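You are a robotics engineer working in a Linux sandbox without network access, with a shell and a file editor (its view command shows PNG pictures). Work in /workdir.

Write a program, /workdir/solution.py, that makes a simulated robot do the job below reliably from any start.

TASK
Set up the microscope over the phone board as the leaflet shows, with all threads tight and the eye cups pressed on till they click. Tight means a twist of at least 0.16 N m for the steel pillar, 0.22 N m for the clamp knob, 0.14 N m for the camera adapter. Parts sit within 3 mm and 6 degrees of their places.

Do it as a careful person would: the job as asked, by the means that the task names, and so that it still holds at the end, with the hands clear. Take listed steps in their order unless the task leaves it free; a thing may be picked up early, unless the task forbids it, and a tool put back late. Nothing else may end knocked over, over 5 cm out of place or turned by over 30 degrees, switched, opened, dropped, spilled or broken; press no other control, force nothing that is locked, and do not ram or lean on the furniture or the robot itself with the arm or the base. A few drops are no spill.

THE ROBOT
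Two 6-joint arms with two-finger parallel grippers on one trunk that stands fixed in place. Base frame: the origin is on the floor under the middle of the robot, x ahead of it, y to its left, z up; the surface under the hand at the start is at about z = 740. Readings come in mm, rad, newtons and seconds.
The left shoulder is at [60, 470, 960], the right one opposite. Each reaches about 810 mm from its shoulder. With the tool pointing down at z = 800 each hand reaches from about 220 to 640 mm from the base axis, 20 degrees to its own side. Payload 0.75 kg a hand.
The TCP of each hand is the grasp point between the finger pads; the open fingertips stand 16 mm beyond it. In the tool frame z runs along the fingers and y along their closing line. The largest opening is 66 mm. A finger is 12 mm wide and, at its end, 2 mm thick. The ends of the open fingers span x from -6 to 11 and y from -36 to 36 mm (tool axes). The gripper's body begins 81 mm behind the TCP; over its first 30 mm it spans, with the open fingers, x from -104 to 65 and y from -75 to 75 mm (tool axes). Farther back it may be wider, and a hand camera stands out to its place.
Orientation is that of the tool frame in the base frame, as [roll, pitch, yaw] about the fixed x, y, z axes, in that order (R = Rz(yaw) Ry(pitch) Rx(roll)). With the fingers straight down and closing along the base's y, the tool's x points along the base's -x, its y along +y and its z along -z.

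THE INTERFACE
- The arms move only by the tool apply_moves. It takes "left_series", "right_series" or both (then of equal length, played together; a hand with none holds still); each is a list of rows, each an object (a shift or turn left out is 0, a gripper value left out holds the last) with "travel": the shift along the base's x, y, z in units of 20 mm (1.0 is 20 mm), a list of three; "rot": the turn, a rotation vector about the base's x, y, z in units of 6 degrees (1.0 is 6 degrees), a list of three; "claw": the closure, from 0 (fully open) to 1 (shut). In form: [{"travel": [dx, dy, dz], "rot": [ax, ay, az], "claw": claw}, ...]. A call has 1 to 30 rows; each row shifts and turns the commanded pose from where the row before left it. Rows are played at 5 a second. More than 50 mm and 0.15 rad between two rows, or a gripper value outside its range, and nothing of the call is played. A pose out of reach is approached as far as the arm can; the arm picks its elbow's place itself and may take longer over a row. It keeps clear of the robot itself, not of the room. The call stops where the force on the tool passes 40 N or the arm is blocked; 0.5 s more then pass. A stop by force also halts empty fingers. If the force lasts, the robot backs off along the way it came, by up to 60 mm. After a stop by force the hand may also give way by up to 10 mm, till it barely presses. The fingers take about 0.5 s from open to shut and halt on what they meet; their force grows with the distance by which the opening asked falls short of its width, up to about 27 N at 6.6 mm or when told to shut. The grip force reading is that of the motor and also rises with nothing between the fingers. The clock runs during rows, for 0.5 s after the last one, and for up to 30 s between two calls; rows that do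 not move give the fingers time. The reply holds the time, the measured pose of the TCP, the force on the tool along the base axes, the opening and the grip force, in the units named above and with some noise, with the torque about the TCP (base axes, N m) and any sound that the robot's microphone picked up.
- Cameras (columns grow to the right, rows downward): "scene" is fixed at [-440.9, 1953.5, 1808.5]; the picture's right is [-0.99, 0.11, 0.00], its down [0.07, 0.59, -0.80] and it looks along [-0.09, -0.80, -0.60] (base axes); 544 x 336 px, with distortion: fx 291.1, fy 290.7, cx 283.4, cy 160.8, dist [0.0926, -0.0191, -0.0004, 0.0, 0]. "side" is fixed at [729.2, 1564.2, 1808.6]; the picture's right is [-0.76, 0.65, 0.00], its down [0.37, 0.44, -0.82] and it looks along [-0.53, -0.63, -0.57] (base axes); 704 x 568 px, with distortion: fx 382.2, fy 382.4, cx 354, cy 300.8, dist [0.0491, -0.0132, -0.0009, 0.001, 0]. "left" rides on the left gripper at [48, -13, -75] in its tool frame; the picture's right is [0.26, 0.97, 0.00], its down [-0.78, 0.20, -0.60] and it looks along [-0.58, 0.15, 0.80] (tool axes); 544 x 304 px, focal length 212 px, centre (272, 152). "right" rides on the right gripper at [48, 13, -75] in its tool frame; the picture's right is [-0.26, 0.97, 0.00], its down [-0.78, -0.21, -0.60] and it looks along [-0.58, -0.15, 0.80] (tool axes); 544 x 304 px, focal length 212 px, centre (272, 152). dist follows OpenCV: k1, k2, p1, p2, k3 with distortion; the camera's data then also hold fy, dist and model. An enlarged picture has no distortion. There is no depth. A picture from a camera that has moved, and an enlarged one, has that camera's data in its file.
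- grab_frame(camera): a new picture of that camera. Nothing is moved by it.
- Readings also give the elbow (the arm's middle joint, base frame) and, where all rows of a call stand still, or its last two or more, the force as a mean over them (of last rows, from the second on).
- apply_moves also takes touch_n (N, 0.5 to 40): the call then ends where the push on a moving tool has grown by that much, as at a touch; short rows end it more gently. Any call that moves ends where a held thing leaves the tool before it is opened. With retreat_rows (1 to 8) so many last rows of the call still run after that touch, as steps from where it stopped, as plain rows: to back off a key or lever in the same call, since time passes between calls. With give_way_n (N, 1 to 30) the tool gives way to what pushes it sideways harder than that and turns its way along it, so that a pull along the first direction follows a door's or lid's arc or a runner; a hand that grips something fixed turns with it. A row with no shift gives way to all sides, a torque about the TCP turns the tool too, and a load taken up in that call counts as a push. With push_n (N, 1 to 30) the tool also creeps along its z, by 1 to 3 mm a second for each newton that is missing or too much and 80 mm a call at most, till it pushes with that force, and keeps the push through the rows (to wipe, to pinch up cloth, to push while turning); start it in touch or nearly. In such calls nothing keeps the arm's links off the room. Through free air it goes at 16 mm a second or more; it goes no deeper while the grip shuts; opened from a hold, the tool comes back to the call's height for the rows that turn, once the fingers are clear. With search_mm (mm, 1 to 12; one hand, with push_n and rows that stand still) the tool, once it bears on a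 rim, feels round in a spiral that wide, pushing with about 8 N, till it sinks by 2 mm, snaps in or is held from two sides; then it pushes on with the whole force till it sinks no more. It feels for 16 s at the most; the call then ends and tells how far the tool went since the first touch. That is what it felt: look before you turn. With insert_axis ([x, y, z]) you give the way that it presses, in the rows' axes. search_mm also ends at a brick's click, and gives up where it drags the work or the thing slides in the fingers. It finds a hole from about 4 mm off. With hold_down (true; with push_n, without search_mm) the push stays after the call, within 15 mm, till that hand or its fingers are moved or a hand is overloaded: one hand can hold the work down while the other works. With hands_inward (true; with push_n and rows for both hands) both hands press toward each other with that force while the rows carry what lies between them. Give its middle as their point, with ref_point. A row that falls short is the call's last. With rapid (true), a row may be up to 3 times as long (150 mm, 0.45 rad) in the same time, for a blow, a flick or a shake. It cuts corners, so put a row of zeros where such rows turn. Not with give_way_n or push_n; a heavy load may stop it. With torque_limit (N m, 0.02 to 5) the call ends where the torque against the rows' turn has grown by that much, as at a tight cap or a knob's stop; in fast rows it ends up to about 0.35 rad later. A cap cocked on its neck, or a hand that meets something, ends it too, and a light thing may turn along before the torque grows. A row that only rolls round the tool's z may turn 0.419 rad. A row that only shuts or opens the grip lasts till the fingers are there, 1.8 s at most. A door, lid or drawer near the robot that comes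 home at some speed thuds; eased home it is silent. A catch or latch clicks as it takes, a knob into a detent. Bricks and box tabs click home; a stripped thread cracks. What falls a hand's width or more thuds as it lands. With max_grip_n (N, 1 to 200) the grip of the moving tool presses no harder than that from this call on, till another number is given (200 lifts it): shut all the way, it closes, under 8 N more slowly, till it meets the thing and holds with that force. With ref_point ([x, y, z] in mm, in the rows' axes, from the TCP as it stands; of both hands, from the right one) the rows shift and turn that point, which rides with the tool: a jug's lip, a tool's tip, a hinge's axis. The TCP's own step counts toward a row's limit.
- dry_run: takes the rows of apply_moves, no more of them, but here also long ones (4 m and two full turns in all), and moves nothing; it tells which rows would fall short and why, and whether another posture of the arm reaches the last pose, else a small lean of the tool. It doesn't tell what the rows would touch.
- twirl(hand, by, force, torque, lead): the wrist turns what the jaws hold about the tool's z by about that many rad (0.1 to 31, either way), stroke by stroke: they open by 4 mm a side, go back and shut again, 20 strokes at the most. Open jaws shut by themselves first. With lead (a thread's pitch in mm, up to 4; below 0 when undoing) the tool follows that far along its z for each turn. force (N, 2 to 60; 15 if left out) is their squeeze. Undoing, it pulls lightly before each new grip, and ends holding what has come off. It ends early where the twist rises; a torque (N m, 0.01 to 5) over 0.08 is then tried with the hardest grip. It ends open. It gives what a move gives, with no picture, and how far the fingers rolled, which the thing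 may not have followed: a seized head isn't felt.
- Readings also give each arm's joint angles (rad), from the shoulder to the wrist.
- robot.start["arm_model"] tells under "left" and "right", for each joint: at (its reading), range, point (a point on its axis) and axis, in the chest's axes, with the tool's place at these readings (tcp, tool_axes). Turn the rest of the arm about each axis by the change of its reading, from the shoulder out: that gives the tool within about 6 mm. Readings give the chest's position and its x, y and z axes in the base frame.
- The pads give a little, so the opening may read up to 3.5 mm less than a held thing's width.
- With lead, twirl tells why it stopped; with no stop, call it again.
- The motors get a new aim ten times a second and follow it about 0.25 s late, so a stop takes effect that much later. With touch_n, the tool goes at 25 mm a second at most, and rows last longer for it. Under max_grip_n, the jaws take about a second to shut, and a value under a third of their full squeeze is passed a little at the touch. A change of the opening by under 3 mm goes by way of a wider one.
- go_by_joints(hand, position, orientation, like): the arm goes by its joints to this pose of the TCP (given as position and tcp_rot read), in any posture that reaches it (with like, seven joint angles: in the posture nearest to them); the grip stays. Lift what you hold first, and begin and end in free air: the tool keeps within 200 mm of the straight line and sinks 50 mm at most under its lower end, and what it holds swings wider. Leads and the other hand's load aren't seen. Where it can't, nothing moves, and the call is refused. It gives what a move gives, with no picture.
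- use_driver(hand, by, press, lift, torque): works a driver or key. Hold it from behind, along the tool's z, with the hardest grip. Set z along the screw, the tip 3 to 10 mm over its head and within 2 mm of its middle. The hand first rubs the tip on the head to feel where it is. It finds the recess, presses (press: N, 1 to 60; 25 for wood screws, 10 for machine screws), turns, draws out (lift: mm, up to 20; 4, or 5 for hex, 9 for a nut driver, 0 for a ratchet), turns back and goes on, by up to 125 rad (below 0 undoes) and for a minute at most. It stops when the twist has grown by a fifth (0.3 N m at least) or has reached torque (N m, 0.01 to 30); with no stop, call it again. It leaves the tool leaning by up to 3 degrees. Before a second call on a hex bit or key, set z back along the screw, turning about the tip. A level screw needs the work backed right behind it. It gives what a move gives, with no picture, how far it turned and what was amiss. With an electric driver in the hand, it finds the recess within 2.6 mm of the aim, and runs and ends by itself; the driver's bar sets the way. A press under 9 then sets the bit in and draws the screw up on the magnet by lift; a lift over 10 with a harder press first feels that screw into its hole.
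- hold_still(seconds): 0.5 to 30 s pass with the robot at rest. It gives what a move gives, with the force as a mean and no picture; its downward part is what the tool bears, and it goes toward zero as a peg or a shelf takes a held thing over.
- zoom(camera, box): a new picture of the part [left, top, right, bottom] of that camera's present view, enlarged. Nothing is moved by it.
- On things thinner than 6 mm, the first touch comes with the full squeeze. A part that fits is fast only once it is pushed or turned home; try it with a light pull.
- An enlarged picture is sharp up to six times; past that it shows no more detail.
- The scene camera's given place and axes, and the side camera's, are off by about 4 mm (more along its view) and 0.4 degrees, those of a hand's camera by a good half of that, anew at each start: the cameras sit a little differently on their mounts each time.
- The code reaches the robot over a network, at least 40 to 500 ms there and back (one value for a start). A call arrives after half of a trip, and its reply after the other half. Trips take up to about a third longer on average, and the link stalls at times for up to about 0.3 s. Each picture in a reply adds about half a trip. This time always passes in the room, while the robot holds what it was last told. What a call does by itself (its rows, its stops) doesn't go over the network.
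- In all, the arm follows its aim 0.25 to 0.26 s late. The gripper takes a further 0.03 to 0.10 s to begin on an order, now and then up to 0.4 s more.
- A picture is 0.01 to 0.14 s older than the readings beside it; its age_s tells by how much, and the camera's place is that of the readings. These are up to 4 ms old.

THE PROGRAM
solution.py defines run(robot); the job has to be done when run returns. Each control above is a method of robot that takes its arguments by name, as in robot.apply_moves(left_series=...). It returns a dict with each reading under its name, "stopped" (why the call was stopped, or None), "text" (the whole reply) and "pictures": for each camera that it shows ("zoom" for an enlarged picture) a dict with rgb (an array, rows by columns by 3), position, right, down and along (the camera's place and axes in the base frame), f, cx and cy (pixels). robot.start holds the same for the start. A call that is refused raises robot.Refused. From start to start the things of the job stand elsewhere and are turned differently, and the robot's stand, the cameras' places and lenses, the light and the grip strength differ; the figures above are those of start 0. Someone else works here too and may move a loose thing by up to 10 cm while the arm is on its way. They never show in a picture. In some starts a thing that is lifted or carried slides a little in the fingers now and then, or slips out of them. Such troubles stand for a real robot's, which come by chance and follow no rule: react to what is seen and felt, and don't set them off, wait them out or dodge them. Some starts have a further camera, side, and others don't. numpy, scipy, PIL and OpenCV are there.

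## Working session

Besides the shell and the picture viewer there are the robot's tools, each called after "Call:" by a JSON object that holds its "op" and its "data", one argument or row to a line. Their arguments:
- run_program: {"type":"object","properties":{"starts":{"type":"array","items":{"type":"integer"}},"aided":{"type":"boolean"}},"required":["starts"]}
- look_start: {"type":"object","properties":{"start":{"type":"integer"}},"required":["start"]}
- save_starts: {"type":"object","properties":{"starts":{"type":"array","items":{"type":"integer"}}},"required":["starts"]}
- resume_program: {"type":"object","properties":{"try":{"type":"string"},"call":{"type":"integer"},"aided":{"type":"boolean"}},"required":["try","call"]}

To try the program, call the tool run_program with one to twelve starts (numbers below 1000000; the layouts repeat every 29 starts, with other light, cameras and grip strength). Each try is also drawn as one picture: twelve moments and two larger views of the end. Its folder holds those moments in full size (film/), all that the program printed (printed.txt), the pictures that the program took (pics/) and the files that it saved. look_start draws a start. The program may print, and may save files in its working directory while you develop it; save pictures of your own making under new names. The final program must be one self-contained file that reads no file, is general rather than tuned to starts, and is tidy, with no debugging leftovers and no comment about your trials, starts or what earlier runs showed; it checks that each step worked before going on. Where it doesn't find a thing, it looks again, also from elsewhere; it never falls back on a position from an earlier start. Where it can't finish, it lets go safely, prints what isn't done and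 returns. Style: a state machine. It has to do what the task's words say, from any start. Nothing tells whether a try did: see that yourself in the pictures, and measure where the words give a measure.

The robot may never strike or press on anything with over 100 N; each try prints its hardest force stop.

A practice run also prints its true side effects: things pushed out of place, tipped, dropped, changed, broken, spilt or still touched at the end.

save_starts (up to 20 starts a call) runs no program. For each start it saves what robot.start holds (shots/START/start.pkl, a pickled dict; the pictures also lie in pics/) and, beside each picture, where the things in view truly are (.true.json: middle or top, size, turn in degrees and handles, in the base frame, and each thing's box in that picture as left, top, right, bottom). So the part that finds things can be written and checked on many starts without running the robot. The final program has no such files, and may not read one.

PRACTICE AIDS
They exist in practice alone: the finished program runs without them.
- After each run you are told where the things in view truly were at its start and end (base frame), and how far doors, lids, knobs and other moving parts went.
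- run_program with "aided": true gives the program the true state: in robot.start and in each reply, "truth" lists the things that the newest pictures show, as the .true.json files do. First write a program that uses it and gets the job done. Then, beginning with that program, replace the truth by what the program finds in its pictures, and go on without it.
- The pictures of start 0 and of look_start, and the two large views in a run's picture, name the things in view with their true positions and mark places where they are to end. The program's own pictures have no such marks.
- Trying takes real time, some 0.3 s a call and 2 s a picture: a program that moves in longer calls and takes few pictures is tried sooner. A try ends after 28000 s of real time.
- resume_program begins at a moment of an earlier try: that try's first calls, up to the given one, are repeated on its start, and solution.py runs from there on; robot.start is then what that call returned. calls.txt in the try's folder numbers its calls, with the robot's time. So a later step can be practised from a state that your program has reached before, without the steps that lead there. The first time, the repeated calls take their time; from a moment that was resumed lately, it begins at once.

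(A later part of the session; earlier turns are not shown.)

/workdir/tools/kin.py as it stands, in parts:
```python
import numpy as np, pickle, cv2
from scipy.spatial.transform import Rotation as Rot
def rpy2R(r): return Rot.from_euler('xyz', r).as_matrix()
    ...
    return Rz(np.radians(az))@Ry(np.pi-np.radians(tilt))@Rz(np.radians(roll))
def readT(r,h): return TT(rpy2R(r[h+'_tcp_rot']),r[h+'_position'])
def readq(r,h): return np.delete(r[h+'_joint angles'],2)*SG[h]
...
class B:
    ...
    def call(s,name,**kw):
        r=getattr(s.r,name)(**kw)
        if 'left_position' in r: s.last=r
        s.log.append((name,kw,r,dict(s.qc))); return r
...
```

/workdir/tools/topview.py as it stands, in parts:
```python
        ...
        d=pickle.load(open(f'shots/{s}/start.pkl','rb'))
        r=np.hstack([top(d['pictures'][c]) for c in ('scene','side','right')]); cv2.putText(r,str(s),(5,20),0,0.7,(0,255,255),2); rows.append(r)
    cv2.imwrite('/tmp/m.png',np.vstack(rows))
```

```bash
cd /workdir; mkdir -p src
cat > src/10_geometry.py <<'EOF'
import copy
import itertools

import cv2
import numpy as np
from scipy.spatial.transform import Rotation

# --------------------------------------------------------------------------
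# Poses (4 x 4, mm) and small pose changes (shift, rotation vector)
# --------------------------------------------------------------------------

DEG = np.pi / 180
EYE = np.eye(4)
UP = np.array([0.0, 0.0, 1.0])
TABLE = 740.0


def unit(v):
    v = np.asarray(v, float)
    return v / np.maximum(np.linalg.norm(v, axis=-1, keepdims=True), 1e-12)


def norm(v):
    return float(np.linalg.norm(v))


def wrap(angle):
    return (angle + np.pi) % (2 * np.pi) - np.pi


def rotation(vector):
    return cv2.Rodrigues(np.asarray(vector, float))[0]


def rotvec(R):
    return Rotation.from_matrix(R).as_rotvec()


def pose(R=None, p=(0, 0, 0)):
    T = np.eye(4)
    if R is not None:
        T[:3, :3] = R
    T[:3, 3] = p
    return T


def shift(x, y, z):
    return pose(p=(x, y, z))


def turn_x(a):
    c, s = np.cos(a), np.sin(a)
    return np.array([[1, 0, 0, 0], [0, c, -s, 0], [0, s, c, 0], [0, 0, 0, 1.0]])


def turn_y(a):
    c, s = np.cos(a), np.sin(a)
    return np.array([[c, 0, s, 0], [0, 1, 0, 0], [-s, 0, c, 0], [0, 0, 0, 1.0]])


def turn_z(a):
    c, s = np.cos(a), np.sin(a)
    return np.array([[c, -s, 0, 0], [s, c, 0, 0], [0, 0, 1, 0], [0, 0, 0, 1.0]])


def inv(T):
    return pose(T[:3, :3].T, -T[:3, :3].T @ T[:3, 3])


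def apply(T, points):
    return np.asarray(points, float) @ T[:3, :3].T + T[:3, 3]


def nudge(delta):
    return pose(rotation(delta[3:]), delta[:3])


def offset(A, B):
    """The small change that takes A to B, in A's own axes."""
    D = inv(A) @ B
    return np.r_[D[:3, 3], rotvec(D[:3, :3])]


def adjoint(T):
    """Carries a small change from T's own axes to its parent's."""
    R, (x, y, z) = T[:3, :3], T[:3, 3]
    cross = np.array([[0, -z, y], [z, 0, -x], [-y, x, 0]])
    return np.block([[R, cross @ R], [np.zeros((3, 3)), R]])


def between(A, B, t):
    return pose(rotation(t * rotvec(B[:3, :3] @ A[:3, :3].T)) @ A[:3, :3],
                A[:3, 3] + t * (B[:3, 3] - A[:3, 3]))


def angle_between(a, b):
    return float(np.arccos(np.clip(unit(a) @ unit(b), -1, 1)))


def heading(T):
    return float(np.arctan2(T[1, 0], T[0, 0]))


def spread(across, along, tilt, spin):
    """Covariance of a pose: mm across and along its z, degrees of tilt and spin."""
    return np.diag(np.array([across, across, along, tilt * DEG, tilt * DEG, spin * DEG]) ** 2)
EOF
cat > src/20_shape.py <<'EOF'


# --------------------------------------------------------------------------
# Shapes: edges for the camera fits, solids for hiding and collision tests,
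# and coloured surface points for telling the parts apart
# --------------------------------------------------------------------------

SHARP, ROUNDED, AXIS, HOLLOW = range(4)


class Solid:
    """A convex body given by its planes, or a tube round its frame's z."""

    def __init__(self, frame, planes=None, corners=None, tube=None, skin=0.25):
        self.to_local, self.planes, self.tube, self.skin = inv(frame), planes, tube, skin
        if tube:
            radius, _, low, high = tube
            corners = [(radius, 0, low), (-radius, 0, high)]
        corners = apply(frame, corners)
        self.middle = (corners.min(0) + corners.max(0)) / 2
        self.size = np.linalg.norm(corners - self.middle, axis=1).max()

    def distance(self, points):
        p = apply(self.to_local, points)
        if self.planes is not None:
            d = p @ self.planes[:, :3].T - self.planes[:, 3]
            if len(self.planes) == 6:
                return np.linalg.norm(np.maximum(d, 0), axis=-1) + np.minimum(d.max(-1), 0)
            return d.max(-1)
        radius, bore, low, high = self.tube
        r = np.hypot(p[..., 0], p[..., 1])
        a = np.maximum(r - radius, bore - r) if bore else r - radius
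        b = np.maximum(low - p[..., 2], p[..., 2] - high)
        return np.hypot(np.maximum(a, 0), np.maximum(b, 0)) + np.minimum(np.maximum(a, b), 0)

    def hides(self, eye, points, margin):
        """Which lines of sight pass through this solid grown by the margin."""
        grow = margin - self.skin
        o = apply(self.to_local, eye)
        d = apply(self.to_local, points) - o
        if self.planes is not None:
            planes = self.planes
        else:
            planes = np.array([[0, 0, 1, self.tube[3]], [0, 0, -1, -self.tube[2]]], float)
        rate = d @ planes[:, :3].T
        rate = np.where(np.abs(rate) < 1e-9, 1e-9, rate)
        t = (planes[:, 3] + grow - planes[:, :3] @ o) / rate
        first = np.maximum(np.where(rate < 0, t, 0).max(1), 0)
        last = np.minimum(np.where(rate > 0, t, 1).min(1), 1 - max(grow, 0) * 2 / np.linalg.norm(d, axis=1))
        if self.tube is None:
            return first < last
        a = np.maximum(d[:, 0] ** 2 + d[:, 1] ** 2, 1e-9)
        mid = -(d[:, :2] @ o[:2]) / a
        miss = o[:2] @ o[:2] - a * mid ** 2
        half = np.sqrt(np.maximum((self.tube[0] + grow) ** 2 - miss, 0) / a)
        first, last = np.maximum(first, mid - half), np.minimum(last, mid + half)
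        if not self.tube[1]:
            return first < last
        half = np.sqrt(np.maximum((self.tube[1] - grow) ** 2 - miss, 0) / a)
        return (first < last) & ((first < mid - half) | (last > mid + half))


class Shape:
    def __init__(self, step=1.5):
        self.step, self.solids, self._edges, self._skin = step, [], [], []

    def edge(self, frame, points, tangent, n1, n2, radius, kind, weight):
        points = np.atleast_2d(points)
        if weight:
            ones = np.ones((len(points), 1))
            vectors = [(v * ones) @ frame[:3, :3].T for v in (tangent, n1, n2)]
            self._edges.append(np.hstack([apply(frame, points), *vectors,
                                          np.reshape(radius, (-1, 1)) * ones, kind * ones, weight * ones]))

    def paint(self, frame, points, normal, colour):
        points = np.atleast_2d(points)
        ones = np.ones((len(points), 1))
        self._skin.append(np.hstack([apply(frame, points), (normal * ones) @ frame[:3, :3].T, colour * ones]))

    def stations(self, length, step=None, inset=0.0):
        count = max(1, int(round(length / (step or self.step) + 0.237)))
        return (inset + (np.arange(count) + 0.5) / count * (1 - 2 * inset))[:, None]

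    def circle(self, radius, step=None):
        count = 4 * max(2, int(round(radius * 1.57 / (step or self.step) + 0.237)))
        a = (np.arange(count) + 0.5) * 2 * np.pi / count
        return np.c_[np.cos(a), np.sin(a), 0 * a]

    def line(self, frame, a, b, n1, n2, radius=0.0, kind=SHARP, weight=1.0):
        a, b = np.asarray(a, float), np.asarray(b, float)
        self.edge(frame, a + (b - a) * self.stations(norm(b - a), inset=0.04), unit(b - a),
                  unit(n1), unit(n2), radius, kind, weight)

    def lathe(self, steps, frame=EYE, bore=0.0, floor=None, weight=1.0, foot=0.4, bore_colour=None):
        """A turned body from (radius, low, high, colour, low fillet, high fillet) steps."""
        steps = [tuple(s) + (0.0,) * (6 - len(s)) for s in steps]
        for i, (r, low, high, colour, *fillets) in enumerate(steps):
            below = steps[i - 1][0] if i else 0.0
            above = steps[i + 1][0] if i + 1 < len(steps) else 0.0
            for z, sign, other, f in ((low, -1, below, fillets[0]), (high, 1, above, fillets[1])):
                out = self.circle(r)
                along = np.cross(UP, out)
                if other < r:
                    w = weight * (foot if i == 0 and sign < 0 else 1)
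                    self.edge(frame, out * (r - f) + UP * (z - sign * f), along, out, sign * UP, f,
                              ROUNDED if f else SHARP, w)
                    inner = max(other, bore)
                    for t in self.stations(r - inner, 4.0):
                        ring = inner + t * (r - inner)
                        self.paint(frame, self.circle(ring[0], 4.0) * ring + UP * z, sign * UP, colour)
                elif other == r and sign > 0:
                    self.edge(frame, out * r + UP * z, along, out, out, 0, SHARP, weight)
                elif other > r and colour != steps[i + sign][3]:
                    self.edge(frame, out * r + UP * z, along, out, -sign * UP, 0, HOLLOW, weight * 0.5)
            if high - low - sum(fillets) > 1.4:
                self.line(frame, UP * (low + fillets[0]), UP * (high - fillets[1]), UP, UP, r, AXIS, weight)
            out = self.circle(r, 4.0)
            for t in self.stations(high - low, 4.0):
                self.paint(frame, out * r + UP * (low + t * (high - low)), out, colour)
            skin = 0.25 + 0.3 * max(fillets)
            if bore and floor is not None and low < floor:
                self.solids.append(Solid(frame, tube=(r, 0, low, min(floor, high)), skin=skin))
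                low = floor
            if low < high:
                self.solids.append(Solid(frame, tube=(r, bore, low, high), skin=skin))
        if bore:
            out = self.circle(bore)
            along = np.cross(UP, out)
            self.edge(frame, out * bore + UP * steps[-1][2], along, -out, UP, 0, SHARP, weight)
            if floor is None:
                self.edge(frame, out * bore + UP * steps[0][1], along, -out, -UP, 0, SHARP, weight * foot)
        return self

    def mark(self, frame, radius, z, colour=None, weight=1.0):
        """A round patch of another colour on a flat face."""
        out = self.circle(radius)
        self.edge(frame, out * radius + UP * z, np.cross(UP, out), UP, UP, 0, SHARP, weight)
        if colour is not None:
            for rows in self._skin:
                local = apply(inv(frame), rows[:, :3])
                rows[(np.hypot(local[:, 0], local[:, 1]) < radius) & (abs(local[:, 2] - z) < 0.1), 6] = colour

    def box(self, low, high, colour, frame=EYE, corner=0.0, fillet=0.0, weight=1.0, foot=0.4, hidden=()):
        """A block whose upright edges are rounded by `corner`, the others by `fillet`."""
        low, high = np.array(low, float), np.array(high, float)
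        middle, half = (low + high) / 2, (high - low) / 2
        frame = frame @ pose(p=middle)
        corner = max(corner, fillet)
        kind = ROUNDED if fillet else SHARP
        planes = [np.r_[s * np.eye(3)[k], half[k]] for k in range(3) for s in (1, -1)]
        for side in range(4):
            T = frame @ turn_z(side * np.pi / 2)
            a, b, c = half[side % 2], half[1 - side % 2], half[2]
            for sign, w in ((1, weight), (-1, weight * foot)):
                z = sign * (c - fillet)
                if side not in hidden:
                    self.line(T, (a - fillet, corner - b, z), (a - fillet, b - corner, z), (1, 0, 0), sign * UP,
                              fillet, kind, w)
                if corner > 2.5:
                    out = self.circle(corner)
                    out = out[:len(out) // 4]
                    self.edge(T, out * (corner - fillet) + (a - corner, b - corner, z), np.cross(UP, out), out,
                              sign * UP, fillet, kind, w)
            if c - fillet > 1.6 and side not in hidden and (side + 1) % 4 not in hidden:
                self.line(T, (a - corner, b - corner, fillet - c), (a - corner, b - corner, c - fillet),
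                          (1, 0, 0), (0, 1, 0), corner, ROUNDED if corner else SHARP, weight)
            if corner > 1:
                n = turn_z((side + 0.5) * np.pi / 2)[:3, 0]
                planes.append(np.r_[n, (a + b - 2 * corner) * 0.7071 + corner * 0.93])
        gap = max(4.0, half.max() / 10)
        for k, sign in itertools.product(range(3), (1, -1)):
            axes = [[sign * half[k]] if j == k else (self.stations(2 * half[j], gap)[:, 0] * 2 - 1) * half[j]
                    for j in range(3)]
            self.paint(frame, list(itertools.product(*axes)), sign * np.eye(3)[k], colour)
        self.solids.append(Solid(frame, np.array(planes), [-half, half], skin=0.25 + 0.3 * fillet))
        return self

    def hull(self, corners, colour, frame=EYE, skin=0.25):
        """A convex body that hides and collides but gives no edges of its own."""
        corners = np.asarray(corners, float)
        planes = np.unique((ConvexHull(corners).equations * (1, 1, 1, -1)).round(5), axis=0)
        if len(planes) == 6:
            planes = np.vstack([planes, planes[:1]])
        self.solids.append(Solid(frame, planes, corners, skin=skin))
        for plane in planes:
            face = corners[abs(corners @ plane[:3] - plane[3]) < 0.01]
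            self.paint(frame, np.vstack([face.mean(0), (2 * face + face.mean(0)) / 3]), plane[:3], colour)
        return self

    def done(self):
        self.edges = np.vstack(self._edges) if self._edges else np.zeros((0, 15))
        skin = np.vstack(self._skin)
        lifted = skin[:, :3] + 0.4 * skin[:, 3:6]
        self.skin = skin[self.distance(lifted) > 0]
        self.low, self.high = skin[:, :3].min(0), skin[:, :3].max(0)
        self.middle = (self.low + self.high) / 2
        self.size = np.linalg.norm(skin[:, :3] - self.middle, axis=1).max() + 2
        return self

    def distance(self, points):
        return np.min([s.distance(points) for s in self.solids], axis=0)

    def hides(self, eye, points, margin=0.0):
        hidden = np.zeros(len(points), bool)
        rays = unit(points - eye)
        for s in self.solids:
            to = s.middle - eye
            near = ~hidden & (to @ to - (rays @ to) ** 2 < (s.size + margin) ** 2)
            if near.any():
                hidden[near] = s.hides(eye, points[near], margin)
        return hidden

    def outline(self, eye):
        """Points, tangents and weights of the edges that face an eye (all in the shape's axes),
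        and the way that each leads out of the body's silhouette (zero on inner edges)."""
        axis = self.edges[self.edges[:, 13] == AXIS]
        flipped = axis * np.r_[1, 1, 1, -1, -1, -1, np.ones(9)]
        rows = np.vstack([self.edges, flipped])
        p, t, n1, n2, radius, kind = rows[:, :3], rows[:, 3:6], rows[:, 6:9], rows[:, 9:12], rows[:, 12], rows[:, 13]
        view = p - eye
        flat = view - t * (view * t).sum(1, keepdims=True)
        reach = np.linalg.norm(flat, axis=1)
        side = unit(np.cross(t, flat))
        side *= np.where((kind != AXIS) & ((side * (n1 + n2)).sum(1) < 0), -1, 1)[:, None]
        sine = np.minimum(radius / np.maximum(reach, 1e-6), 0.99)[:, None]
        points = p + radius[:, None] * (side * np.sqrt(1 - sine ** 2) - unit(flat) * sine)
        view = unit(points - eye)
        f1, f2 = -(view * n1).sum(1), -(view * n2).sum(1)
        rim = (kind == AXIS) | ((f1 * f2 < 0) & (kind != HOLLOW))
        crease = (np.minimum(f1, f2) > 0.06) & ((kind == SHARP) | (kind == HOLLOW))
        keep = (rim | crease) & (reach > 0.25 * np.linalg.norm(p - eye, axis=1))
        return points[keep], t[keep], rows[keep, 14], (side * rim[:, None])[keep], np.flatnonzero(keep)
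EOF
sed -i 's/^from scipy.spatial.transform import Rotation/from scipy.spatial import ConvexHull\nfrom scipy.spatial.transform import Rotation/' src/10_geometry.py
cat > src/30_vision.py <<'EOF'


# --------------------------------------------------------------------------
# Pictures, and fitting shapes to their edges
# --------------------------------------------------------------------------

BINS = 8


class Picture:
    """One picture with its lens; `T` is the camera's pose (x right, y down, z along)."""

    def __init__(self, data, T, blockers=()):
        self.rgb, self.T, self.blockers = data["rgb"], T, list(blockers)
        self.f, self.centre = float(data["f"]), np.array([data["cx"], data["cy"]], float) - 0.5
        self.height, self.width = self.rgb.shape[:2]
        tone = np.log(self.rgb.astype(np.float32) + 22) * 60
        grey = tone.mean(2, keepdims=True)
        self.tone = grey + 1.5 * cv2.GaussianBlur(tone - grey, (0, 0), 0.7)
        self.gx, self.gy = self.slopes(cv2.GaussianBlur(self.tone, (0, 0), 0.9))
        self.noise = max(0.35, float(np.percentile(np.sqrt((self.gx ** 2).mean(2))[::3, ::3], 45)))
        self._fields = {}

    @staticmethod
    def slopes(image):
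        return (cv2.Sobel(image, cv2.CV_32F, 1, 0, scale=0.125), cv2.Sobel(image, cv2.CV_32F, 0, 1, scale=0.125))

    def project(self, points):
        """Pixels of points given in the camera's axes."""
        return self.f * points[..., :2] / np.maximum(points[..., 2:], 1.0) + self.centre

    def inside(self, pixels, border=2):
        return ((pixels > border) & (pixels < (self.width - 1 - border, self.height - 1 - border))).all(-1)

    def sample(self, image, pixels):
        flat = pixels.reshape(len(pixels), -1, 2).astype(np.float32)
        out = cv2.remap(image, flat[..., 0], flat[..., 1], cv2.INTER_LINEAR, borderMode=cv2.BORDER_REPLICATE)
        return out.reshape(pixels.shape[:-1] + (-1,))

    def field(self, scale):
        """For each edge direction, how near each pixel of the shrunk picture is to such an edge."""
        if scale not in self._fields:
            small = cv2.resize(self.tone, None, fx=1 / scale, fy=1 / scale, interpolation=cv2.INTER_AREA)
            gx, gy = self.slopes(cv2.GaussianBlur(small, (0, 0), 0.8))
            xx, yy, xy = (gx * gx).mean(2), (gy * gy).mean(2), (gx * gy).mean(2)
            angle = 0.5 * np.arctan2(2 * xy, xx - yy)
            power = np.sqrt(xx + yy)
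            v, u = np.mgrid[:len(small), :small.shape[1]].astype(np.float32)
            ridge = np.ones(power.shape, bool)
            for sign in (1, -1):
                ridge &= power >= cv2.remap(power, u + sign * np.cos(angle), v + sign * np.sin(angle),
                                            cv2.INTER_LINEAR, borderMode=cv2.BORDER_REPLICATE)
            strength = ridge * power ** 2 / (power ** 2 + (4 * self.noise) ** 2)
            planes = []
            for k in range(BINS):
                plane = (strength * np.cos(angle - k * np.pi / BINS) ** 12).astype(np.float32)
                near = np.minimum(cv2.GaussianBlur(plane, (0, 0), 1.3) * 3.3, 1)
                planes.append(near - 0.6 * cv2.GaussianBlur(near, (0, 0), 5))
            self._fields[scale] = np.array(planes)
        return self._fields[scale]

    def crossings(self, pixels, normals, reach):
        """The edges met along each normal: their distances and how clear they are."""
        s = np.arange(-reach - 1, reach + 2, dtype=float)
        tangents = normals[:, ::-1] * (1, -1)
        grid = (pixels[:, None, None] + s[:, None, None] * normals[:, None, None]
                + np.arange(-3, 4, 1.5)[:, None] * tangents[:, None, None])
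        gx, gy = self.sample(self.gx, grid).mean(2), self.sample(self.gy, grid).mean(2)
        nx, ny = normals[:, 0, None, None], normals[:, 1, None, None]
        across = np.sqrt(((gx * nx + gy * ny) ** 2).mean(2))
        along = ((gx * ny - gy * nx) ** 2).mean(2)[:, 1:-1]
        a, b, c = across[:, :-2], across[:, 1:-1], across[:, 2:]
        peak = (b >= a) & (b > c) & self.inside(grid[:, 1:-1, 2], 1)
        place = s[1:-1] + np.clip(0.5 * (c - a) / np.maximum(2 * b - a - c, 1e-6), -0.5, 0.5)
        clear = peak * b ** 3 / (b ** 3 + (2.6 * self.noise) ** 3) * (b ** 2 / (b ** 2 + 4 * along + 1e-9)) ** 2
        clear *= 0.6 + 0.4 * b / (b + 12 * self.noise)
        best = np.argsort(-clear, axis=1)[:, :5]
        return np.take_along_axis(place, best, 1), np.take_along_axis(clear, best, 1)

    def in_sight(self, points, bodies, own):
        """Which points (base frame) no body hides from the camera."""
        eye = self.T[:3, 3]
        free = np.ones(len(points), bool)
        rays = unit(points - eye)
        for body in list(bodies) + self.blockers:
            to = apply(body.T, body.shape.middle) - eye
            near = free & (to @ to - np.maximum(rays @ to, 0) ** 2 < (body.shape.size + 3) ** 2)
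            if near.any():
                back = inv(body.T)
                margin = 0.0 if body is own else body.margin
                free[near] = ~body.shape.hides(apply(back, eye), apply(back, points[near]), margin)
        return free

    def outline(self, body, bodies):
        """The body's visible edge points: camera-frame points, pixels, normals, weights."""
        T = inv(self.T) @ body.T
        p, t, w, out, index = body.shape.outline(inv(T)[:3, 3])
        x = apply(T, p)
        pixels = self.project(x)
        keep = (x[:, 2] > 15) & self.inside(pixels, 4)
        keep[keep] = self.in_sight(apply(body.T, p[keep]), bodies, body)
        x, pixels = x[keep], pixels[keep]
        along = self.project(x + t[keep] @ T[:3, :3].T) - pixels
        length = np.linalg.norm(along, axis=1)
        w = w[keep] * np.minimum(length * body.shape.step / 6, 1)
        return x, pixels, unit(along[:, ::-1] * (1, -1)), w, index[keep]


class Body:
    """A shape at a pose."""

    def __init__(self, shape, T, margin=0.0):
        self.shape, self.T, self.margin = shape, T, margin


class Unknown:
    """A pose that a fit may change, with the bodies and cameras that ride on it."""

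    def __init__(self, T, cov, riders):
        self.T, self.start, self.info = T, T, np.linalg.inv(cov)
        self.cov, self.riders = cov, [(r, inv(T) @ r.T) for r in riders]

    def place(self, T):
        self.T = T
        for rider, mount in self.riders:
            rider.T = T @ mount

    def carries(self, thing):
        return any(thing is rider for rider, _ in self.riders)


class Fit:
    """Moves the unknown poses till the bodies' edges lie on the pictures' edges."""

    def __init__(self, pictures, bodies, unknowns, others=()):
        self.pictures, self.bodies, self.unknowns = pictures, bodies, unknowns
        self.solids = list(bodies) + [b for b in others if not any(b is a for a in bodies)]
        self.support = {}

    def traces(self, only=None):
        """For each body in each picture: its edge points and how their pixels follow the unknowns."""
        for picture, body in itertools.product(self.pictures, self.bodies):
            signs = [u.carries(body) - u.carries(picture) for u in self.unknowns]
            if not any(signs) or (only is not None and not signs[only]):
                continue
            x, pixels, normals, weights, index = picture.outline(body, self.solids)
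            if len(x) < 3:
                continue
            lens = np.zeros((len(x), 2, 3))
            lens[:, 0, 0] = lens[:, 1, 1] = picture.f / x[:, 2]
            lens[:, :, 2] = -picture.f * x[:, :2] / x[:, 2:] ** 2
            flow = np.zeros((len(x), 2, 6 * len(signs)))
            for k, (unknown, sign) in enumerate(zip(self.unknowns, signs)):
                if sign:
                    T = inv(picture.T) @ unknown.T
                    rows = lens @ T[:3, :3]
                    local = apply(inv(T), x)[:, None]
                    flow[:, :, 6 * k:6 * k + 6] = sign * np.concatenate([rows, np.cross(local, rows)], 2)
            yield picture, body, pixels, normals, weights, flow, index

    def search(self, k, keep=1):
        """Tries many poses within one unknown's spread and returns the best few that differ."""
        unknown, rng = self.unknowns[k], np.random.default_rng(0)
        traces = [(p, px, n, w, flow[:, :, 6 * k:6 * k + 6]) for p, _, px, n, w, flow, _ in self.traces(k)]
        if not traces:
            return [unknown.T]
        every = max(1, sum(len(t[1]) for t in traces) // 220)
        traces = [(p, px[::every], n[::every], w[::every], flow[::every]) for p, px, n, w, flow in traces]
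        root = np.linalg.cholesky(unknown.cov)
        across = np.vstack([np.einsum("nk,nkj->nj", n, flow) for _, _, n, _, flow in traces]) @ root
        _, gain, axes = np.linalg.svd(across / np.sqrt(len(across)), full_matrices=False)
        if gain[0] < 0.8:
            return [unknown.T]

        def score(z, scale):
            total = -0.012 * np.maximum((z ** 2).sum(1) - 6, 0) * sum(t[3].sum() for t in traces) / 6
            delta = (z @ axes @ root.T).astype(np.float32)
            for picture, pixels, normals, weights, flow in traces:
                field = picture.field(scale)
                moved = pixels[..., None].astype(np.float32) + flow.astype(np.float32) @ delta.T
                u, v = ((moved + 0.5) / scale).astype(int).transpose(1, 0, 2)
                bins = np.round(np.arctan2(normals[:, 1], normals[:, 0]) / np.pi * BINS).astype(int) % BINS
                there = (u >= 0) & (v >= 0) & (u < field.shape[2]) & (v < field.shape[1])
                total += weights @ (field[bins[:, None], v * there, u * there] * there)
            return total

        scale = next(s for s in (1, 2, 3, 4, 6) if s == 6 or np.prod(np.maximum(gain * 2.2 / s, 1)) < 2500)
        z = rng.normal(size=(3000, len(gain))) * np.where(gain > 0.7 * scale, 1.25, 0.3)
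        z[0] = 0
        while True:
            for size in (1.2, 0.6):
                z = self.distinct(z, score(z, scale), gain / scale, 8)
                step = np.minimum(size * scale / gain, 0.7)
                z = np.vstack([z, np.repeat(z, 70, 0) + rng.normal(size=(70 * len(z), len(gain))) * step])
            if scale == 1:
                break
            scale //= 2
        z = self.distinct(z, score(z, 1), gain / 1.5, keep)
        return [unknown.T @ nudge(root @ axes.T @ row) for row in z]

    @staticmethod
    def distinct(z, scores, gain, count):
        z, chosen = z[np.argsort(-scores)], []
        while len(z) and len(chosen) < count:
            chosen.append(z[0])
            z = z[np.linalg.norm((z - z[0]) * gain, axis=1) > 1.5]
        return np.array(chosen)

    def refine(self, widths=(3.0, 1.8, 1.1, 0.8)):
        """Gauss-Newton on softly chosen edges; returns the evidence for the result."""
        size = 6 * len(self.unknowns)
        prior = block_diag(*[u.info for u in self.unknowns])
        for width in widths:
            self.rows = []
            for picture, body, pixels, normals, weights, flow, index in self.traces():
                places, clear = picture.crossings(pixels, normals, int(2.5 * width + 2))
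                self.rows.append((picture, body, np.einsum("nk,nkj->nj", normals, flow), places, clear, weights,
                                  pixels, normals, index))
            self.support = {}
            if not self.rows:
                return -np.inf
            J, places, clear, weights = (np.concatenate([r[k] for r in self.rows]) for k in (2, 3, 4, 5))
            away = np.concatenate([offset(u.start, u.T) for u in self.unknowns])
            delta = np.zeros(size)
            for _ in range(5):
                gaps = places - (J @ delta)[:, None]
                match = clear * np.exp(-0.5 * (gaps / width) ** 2)
                found = match.sum(1)
                trust = weights * found / (found + 0.25) * 0.25 / width ** 2
                gap = (match * gaps).sum(1) / (found + 1e-9)
                seen = (J.T * trust) @ J
                delta += np.linalg.solve(seen + prior, J.T @ (trust * gap) - prior @ (away + delta))
            for k, unknown in enumerate(self.unknowns):
                unknown.place(unknown.T @ nudge(delta[6 * k:6 * k + 6]))
        self.cov, self.seen = np.linalg.inv(seen + prior), seen
        hit = np.minimum((clear * np.exp(-0.5 * (gaps / 1.2) ** 2)).max(1) / 0.7, 1)
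        ends = np.cumsum([len(r[5]) for r in self.rows])
        for row, hits in zip(self.rows, np.split(hit, ends[:-1])):
            got, total = self.support.get(id(row[1]), (0.0, 0.0))
            self.support[id(row[1])] = (got + hits @ row[5], total + row[5].sum())
        away = away + delta
        self.surprise = float(np.sqrt(away @ prior @ away))
        return float((hit - 0.3) @ weights) - 0.5 * self.surprise ** 2

    def run(self, tries=3):
        """Searches each unknown in turn, then refines all of them together."""
        best = -np.inf
        for k, unknown in enumerate(self.unknowns):
            before, results = [u.T for u in self.unknowns], []
            for T in self.search(k, tries):
                for u, old in zip(self.unknowns, before):
                    u.place(old)
                unknown.place(T)
                alone = Fit(self.pictures, self.bodies, [unknown], self.solids)
                results.append((alone.refine((2.5, 1.2)), unknown.T))
            unknown.place(max(results, key=lambda r: r[0])[1])
        return max(best, self.refine((1.8, 1.1, 0.8)))

    def share(self, body):
        """The share of the body's expected edges that the pictures show."""
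        got, total = self.support.get(id(body), (0.0, 0.0))
        return got / (total + 3)
EOF
sed -i 's/^from scipy.spatial import ConvexHull/from scipy.linalg import block_diag\nfrom scipy.spatial import ConvexHull/' src/10_geometry.py
cat > tools/dev.py <<'EOF'
import glob,pickle,sys,types,time
import numpy as np,cv2
np.set_printoptions(precision=2,suppress=True,linewidth=170)
def load(upto=999):
    m=types.ModuleType('sol'); sys.modules['sol']=m
    for f in sorted(glob.glob('/workdir/src/*.py')):
        if int(f.split('/')[-1][:2])<=upto: exec(compile(open(f).read(),f,'exec'),m.__dict__)
    return m
def picT(p):
    T=np.eye(4); R=np.array([p['right'],p['down'],p['along']]).T; u,_,v=np.linalg.svd(R); T[:3,:3]=u@v; T[:3,3]=p['position']; return T
def shots(run):
    "list of (picture data, last readings, camera)"
    L=pickle.load(open(f'/workdir/runs/{run}/log.pkl','rb')); out=[]; last=None
    for n,kw,r,qc in L:
        if 'left_position' in r: last=r
        if n in('zoom','grab_frame'): out.append((list(r['pictures'].values())[0],last,kw['camera'],qc))
    return out
def draw(pic,bodies,others=(),k=2,rot=True,text='',gain=1.0):
    im=cv2.resize((255*(pic.rgb[...,::-1]/255.)**(1/gain)).astype(np.uint8),None,fx=k,fy=k,interpolation=cv2.INTER_CUBIC)
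    for b in bodies:
        x,px,n,w,_=pic.outline(b,list(bodies)+list(others))
        if len(x)==0: continue
        pl,cl=pic.crossings(px,n,3); hit=(cl*np.exp(-0.5*(pl/1.2)**2)).max(1)
        for p,h in zip(px,hit):
            cv2.circle(im,tuple(np.round(((p+0.5)*k-0.5)*16).astype(int).tolist()),int(16*(1.0 if k>=2 else 0.6)),(0,255,0) if h>0.35 else (0,0,255),-1,cv2.LINE_AA,4)
    if rot: im=im[::-1,::-1].copy()
    cv2.putText(im,text,(3,14),0,0.5,(0,255,255),1)
    return im
def mont(ims,cols,out='/tmp/m.png'):
    H=max(i.shape[0] for i in ims);W=max(i.shape[1] for i in ims); rows=(len(ims)+cols-1)//cols
    M=np.zeros((rows*H,cols*W,3),np.uint8)
    for k,im in enumerate(ims): M[k//cols*H:k//cols*H+im.shape[0],k%cols*W:k%cols*W+im.shape[1]]=im
    cv2.imwrite(out,M)
EOF
cat > tools/shapefit.py <<'EOF'
from dev import *
S=load(30); globals().update({k:v for k,v in vars(S).items() if not k.startswith('__')})
BLACK,WHITE,METAL,RED,YELLOW,CYAN,BLUE,GREEN,GREY=range(9)
def shapefit(build,par,sig,views,rounds=6,cov=None,w0=(4,2.5,1.5,1,0.8,0.8,0.8,0.8),verbose=True):
    "views: list of (Picture, T_body[, kwargs]); body poses are refitted per view; par dict, sig dict of prior sigmas"
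    names=[k for k in par if sig.get(k,sig.get('*',2))>0]; p0=dict(par); par=dict(par)
    cov=spread(30,30,6,10) if cov is None else cov
    starts=[v[1] for v in views]; Ts=list(starts)
    for rd in range(rounds):
        width=w0[min(rd,len(w0)-1)]
        H=np.diag([1/sig.get(k,sig.get('*',2))**2 for k in names]); g=-H@np.array([par[k]-p0[k] for k in names]); cache={}; bodies=[]; shares=[]
        for i,v in enumerate(views):
            pic=v[0]; kw=v[2] if len(v)>2 else {}; key=str(kw)
            if key not in cache: cache[key]=(build(**par,**kw),[build(**{**par,k:par[k]+1e-3},**kw) for k in names])
            sh,alt=cache[key]
            b=Body(sh,Ts[i]); u=Unknown(Ts[i],cov,[b]); u.start=starts[i]; f=Fit([pic],[b],[u]); f.refine((width*1.5,width)); Ts[i]=b.T; bodies.append(b); shares.append(f.share(b))
            tr=list(f.traces())
            if not tr: continue
            _,_,px,n,w,flow,idx=tr[0]; J=np.einsum('nk,nkj->nj',n,flow); T=inv(pic.T)@b.T; Jp=np.zeros((len(px),len(names)))
            for j,a in enumerate(alt):
                if a.edges.shape!=sh.edges.shape: continue
                p2,_,_,_,i2=a.outline(inv(T)[:3,3]); pos=np.clip(np.searchsorted(i2,idx),0,len(i2)-1)
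                Jp[:,j]=np.where(i2[pos]==idx,((pic.project(apply(T,p2[pos]))-px)*n).sum(1)/1e-3,0)
            pl,cl=pic.crossings(px,n,int(2.5*width+2)); m=cl*np.exp(-0.5*(pl/width)**2); fo=m.sum(1); tw=w*fo/(fo+0.25)*0.25/width**2; gap=(m*pl).sum(1)/(fo+1e-9)
            A=(J.T*tw)@J+u.info; Bm=(J.T*tw)@Jp; Ai=np.linalg.inv(A)
            H=H+(Jp.T*tw)@Jp-Bm.T@Ai@Bm; g=g+Jp.T@(tw*gap)-Bm.T@Ai@(J.T@(tw*gap)-u.info@offset(u.start,u.T))
        d=np.linalg.solve(H,g)*1.3
        for k,x in zip(names,d): par[k]+=x
    sd=np.sqrt(np.diag(np.linalg.inv(H)))
    if verbose: print(', '.join(f'{k}={par[k]:.2f}({s:.2f})' for k,s in zip(names,sd))); print('shares',np.array(shares))
    return par,bodies
def locate(pic,shape,T,cov):
    b=Body(shape,T); u=Unknown(T,cov,[b]); f=Fit([pic],[b],[u]); e=f.run(); return b.T,f.share(b),e
def locate_cam(pic,shape,T,cov=None):
    "the error is taken as a turn about the camera"
    b=Body(shape,T); u=Unknown(pic.T,spread(6,6,3,2) if cov is None else cov,[b]); f=Fit([pic],[b],[u]); e=f.run(); return b.T,f.share(b),e
EOF
cat > /tmp/fb.py <<'EOF'
import sys; sys.path.insert(0,'tools')
from shapefit import *
def base(L,W,H,corner,fil,sx,ix,iy,bw,bh,arm,oy,so,si,sh,tx,tr,th):
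    s=Shape(2.0)
    s.box((-L/2,-W/2,0),(L/2,W/2,H),WHITE,corner=corner,fillet=fil,foot=0.2)
    for sg in (0,np.pi):
        F=shift(sx,0,H)@turn_z(sg)
        s.box((-ix-bw,iy,0),(ix+bw,iy+bw,bh),BLACK,F,foot=1)
        for x in (-ix-bw,ix): s.box((x,iy-arm,0),(x+bw,iy,bh),BLACK,F,foot=1,hidden=(1,))
        s.box((-so,oy-so,0),(so,oy+so,sh),BLACK,F,foot=1)
    s.lathe([(tr,H,H+th,METAL)],shift(tx,0,0))
    return s.done()
par=dict(L=215,W=170,H=20,corner=12,fil=3,sx=-17,ix=29,iy=45,bw=3,bh=3,arm=20,oy=66,so=8.5,si=5.5,sh=14,tx=76,tr=5,th=14)
sh=shots('012_start17'); views=[]; t=time.time()
for d,r,h,_ in sh[:45:2]:
    pic=Picture(d,picT(d)); T,share,e=locate_cam(pic,base(**par),shift(518,-65,740)); views.append((pic,T))
print(time.time()-t)
par,bodies=shapefit(base,par,{'*':4,'L':0,'si':0},views,rounds=9)
mont([draw(v[0],[b],k=1.5) for v,b in list(zip(views,bodies))[:6]],2)
EOF
python3 /tmp/fb.py
```

```text
6.480622053146362
W=169.83(0.18), H=20.37(0.30), corner=14.73(0.34), fil=1.49(0.32), sx=-14.94(0.10), ix=29.09(0.06), iy=45.28(0.08), bw=2.15(0.05), bh=2.78(0.11), arm=22.82(0.15), oy=66.23(0.11), so=9.05(0.04), sh=15.39(0.13), tx=75.57(0.23), tr=4.50(0.11), th=12.59(0.33)
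shares [0.84 0.8  0.81 0.83 0.81 0.81 0.8  0.87 0.79 0.81 0.8  0.8  0.82 0.82 0.81 0.78 0.67 0.79 0.8  0.83 0.81 0.83 0.81]
```

View /tmp/m.png

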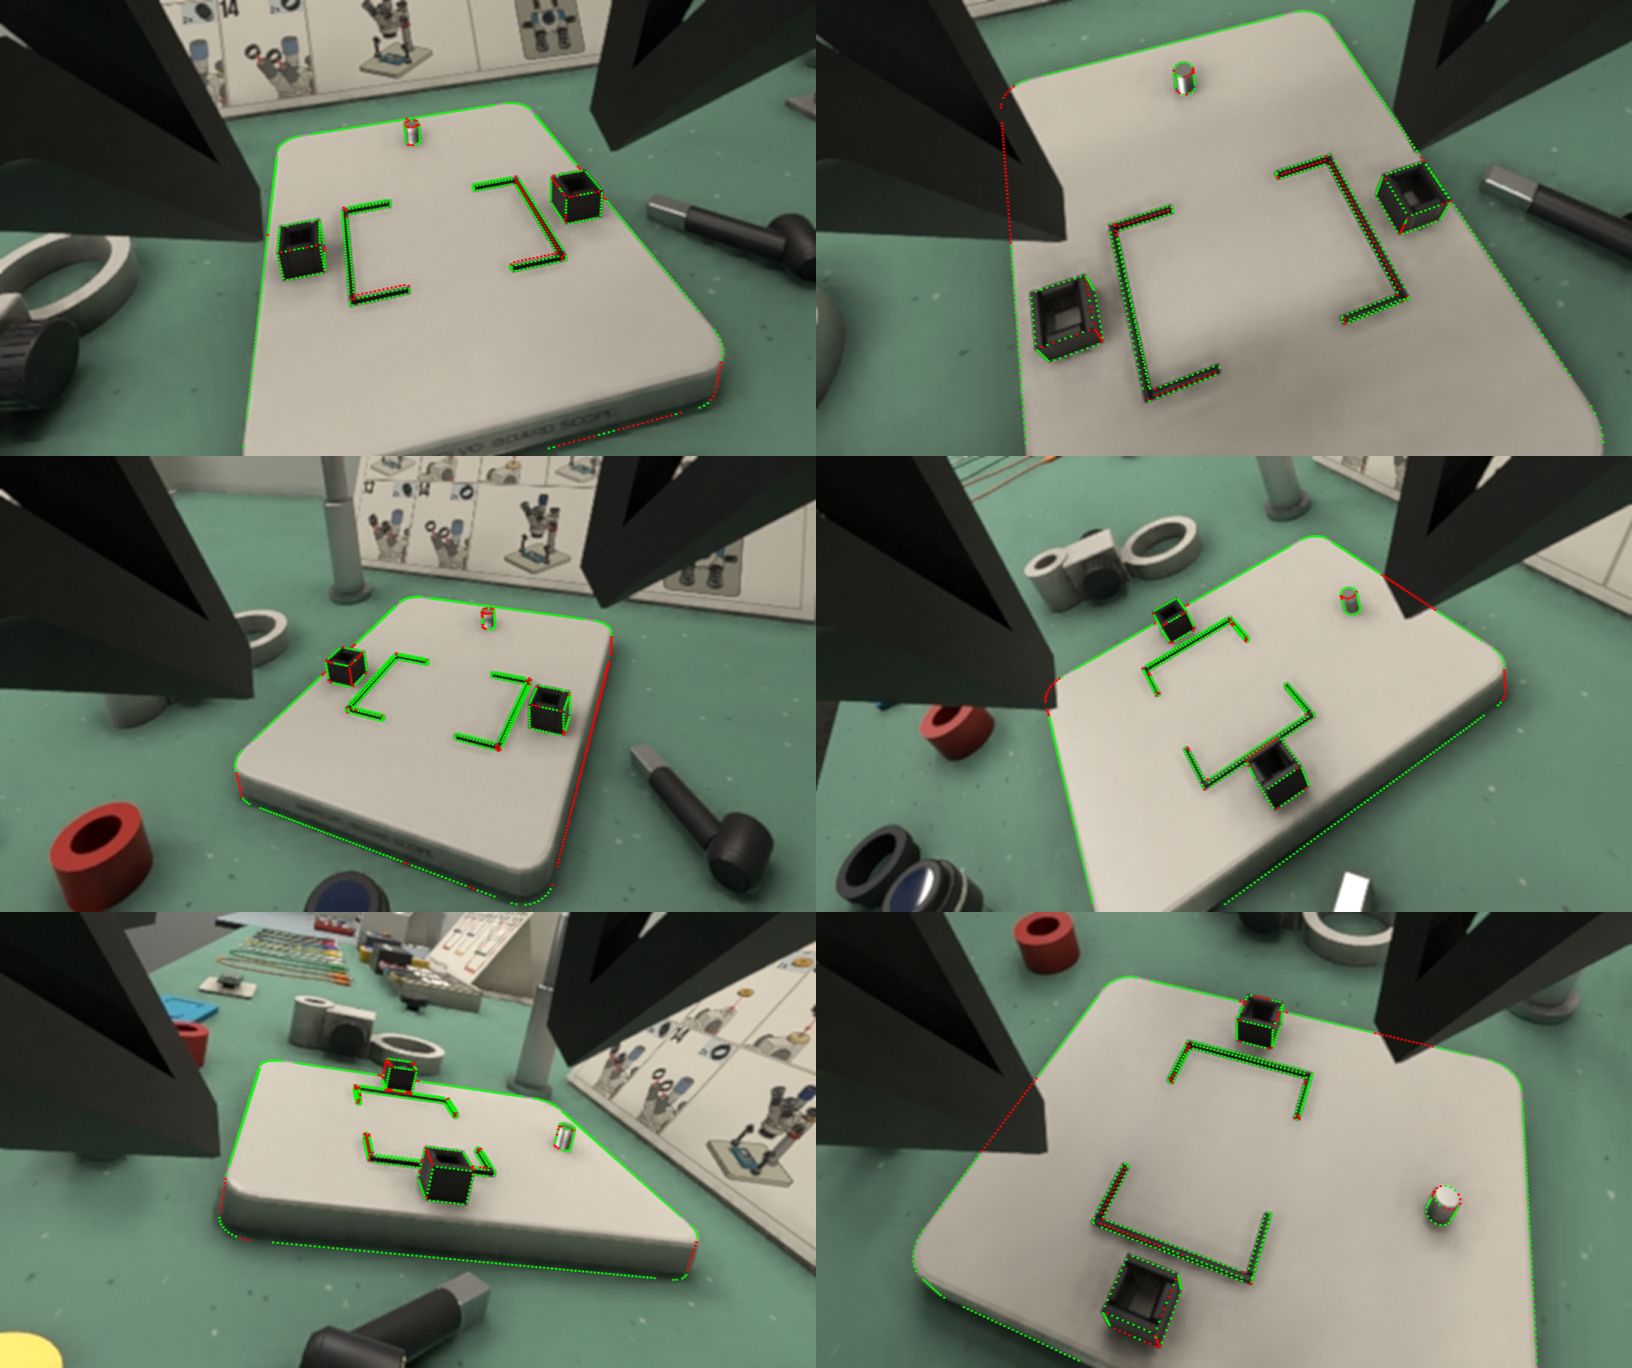

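```bash
cd /workdir; python3 - <<'EOF'
s=open('src/30_vision.py').read()
old=s[s.index("        tone = np.log("):s.index("        self._fields = {}")]
new='''        image = self.rgb.astype(np.float32)
        grey = image.mean(2, keepdims=True)
        self.gx, self.gy = self.slopes(cv2.GaussianBlur(grey + 1.5 * cv2.GaussianBlur(image - grey, (0, 0), 0.7),
                                                        (0, 0), 0.9))
        self.boost = 60 / (cv2.GaussianBlur(grey, (0, 0), 1.5) + 22)
        tone = np.log(image + 22) * 60
        self.tone = 1.5 * tone - 0.5 * tone.mean(2, keepdims=True)
        self.noise = max(0.35, float(np.percentile((np.sqrt((self.gx ** 2).mean(2)) * self.boost)[::3, ::3], 45)))
'''
s=s.replace(old,new)
s=s.replace('''        clear = peak * b ** 3 / (b ** 3 + (2.6 * self.noise) ** 3) * (b ** 2 / (b ** 2 + 4 * along + 1e-9)) ** 2
        clear *= 0.6 + 0.4 * b / (b + 12 * self.noise)
''','''        power = b * self.sample(self.boost, grid[:, 1:-1, 2])[..., 0] / self.noise
        clear = peak * power ** 3 / (power ** 3 + 2.6 ** 3) * (b ** 2 / (b ** 2 + 4 * along + 1e-9)) ** 2
        clear *= 0.6 + 0.4 * power / (power + 12)
''')
open('src/30_vision.py','w').write(s)
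s=open('/tmp/fb.py').read()
s=s[:s.index("par=dict(")]+'''
par=dict(L=215,W=170,H=18,corner=14,fil=2,sx=-15,ix=29,iy=45,bw=2.5,bh=3,arm=22.5,oy=66,so=9,si=5.5,sh=16,tx=75,tr=5,th=13)
if __name__=='__main__':
  views=[]; meta=[]
  for run in ('012_start17','012_start15'):
    for d,r,h,qc in shots(run):
        pic=Picture(d,picT(d)); T,share,e=locate_cam(pic,base(**par),shift(518,-65,740)); views.append((pic,T)); meta.append((run,h,r,qc))
  par,_=shapefit(base,par,{'*':2,'L':0,'si':0},views[::3],rounds=6,w0=(1.5,1,0.8))
  out=[]
  for (pic,T),m in zip(views,meta):
    b=Body(base(**par),T); u=Unknown(T,spread(30,30,6,10),[b]); f=Fit([pic],[b],[u]); f.refine((2,1.2,0.8,0.8))
    out.append(dict(run=m[0],h=m[1],r=m[2],qc=m[3],cam=pic.T,rel=inv(pic.T)@b.T,info=f.seen,share=f.share(b)))
  pickle.dump(out,open('/tmp/cal.pkl','wb')); print(np.array([o['share'] for o in out]))
'''
open('tools/fitbase.py','w').write(s)
EOF
time python3 tools/fitbase.py
```

```text
W=169.96(0.13), H=16.88(0.26), corner=15.17(0.26), fil=3.34(0.22), sx=-14.98(0.07), ix=28.46(0.04), iy=44.51(0.05), bw=3.32(0.03), bh=0.54(0.07), arm=22.62(0.09), oy=66.09(0.08), so=9.23(0.02), sh=15.12(0.09), tx=75.06(0.17), tr=4.80(0.09), th=11.91(0.27)
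shares [0.9  0.86 0.87 0.84 0.86 0.78 0.87 0.84 0.91 0.9  0.86 0.87 0.84 0.86 0.88 0.87 0.88 0.93 0.9  0.85 0.88 0.91 0.89 0.86 0.86 0.85 0.9  0.92 0.87 0.87 0.83 0.87 0.9
 0.88 0.84 0.89 0.92 0.89 0.86 0.91 0.93 0.83 0.9  0.9 ]
[0.9  0.88 0.89 0.86 0.84 0.93 0.87 0.89 0.83 0.84 0.86 0.72 0.86 0.89 0.92 0.78 0.85 0.89 0.87 0.87 0.86 0.84 0.84 0.86 0.91 0.85 0.88 0.9  0.89 0.88 0.86 0.89 0.8
 0.87 0.85 0.88 0.84 0.88 0.87 0.86 0.88 0.91 0.88 0.82 0.85 0.87 0.9  0.93 0.88 0.9  0.88 0.93 0.89 0.85 0.9  0.87 0.92 0.84 0.64 0.84 0.88 0.92 0.87 0.92 0.86 0.88
 0.89 0.89 0.87 0.86 0.92 0.87 0.86 0.89 0.88 0.85 0.88 0.86 0.9  0.86 0.86 0.92 0.9  0.86 0.87 0.86 0.88 0.87 0.87 0.91 0.83 0.86 0.82 0.87 0.88 0.89 0.9  0.89 0.88
 0.87 0.9  0.83 0.84 0.89 0.86 0.89 0.89 0.88 0.92 0.82 0.86 0.89 0.9  0.84 0.86 0.91 0.92 0.91 0.93 0.87 0.93 0.88 0.86 0.83 0.85 0.88 0.9  0.85 0.85 0.9 ]
real	0m49.034s
user	1m0.212s
sys	0m2.104s
```

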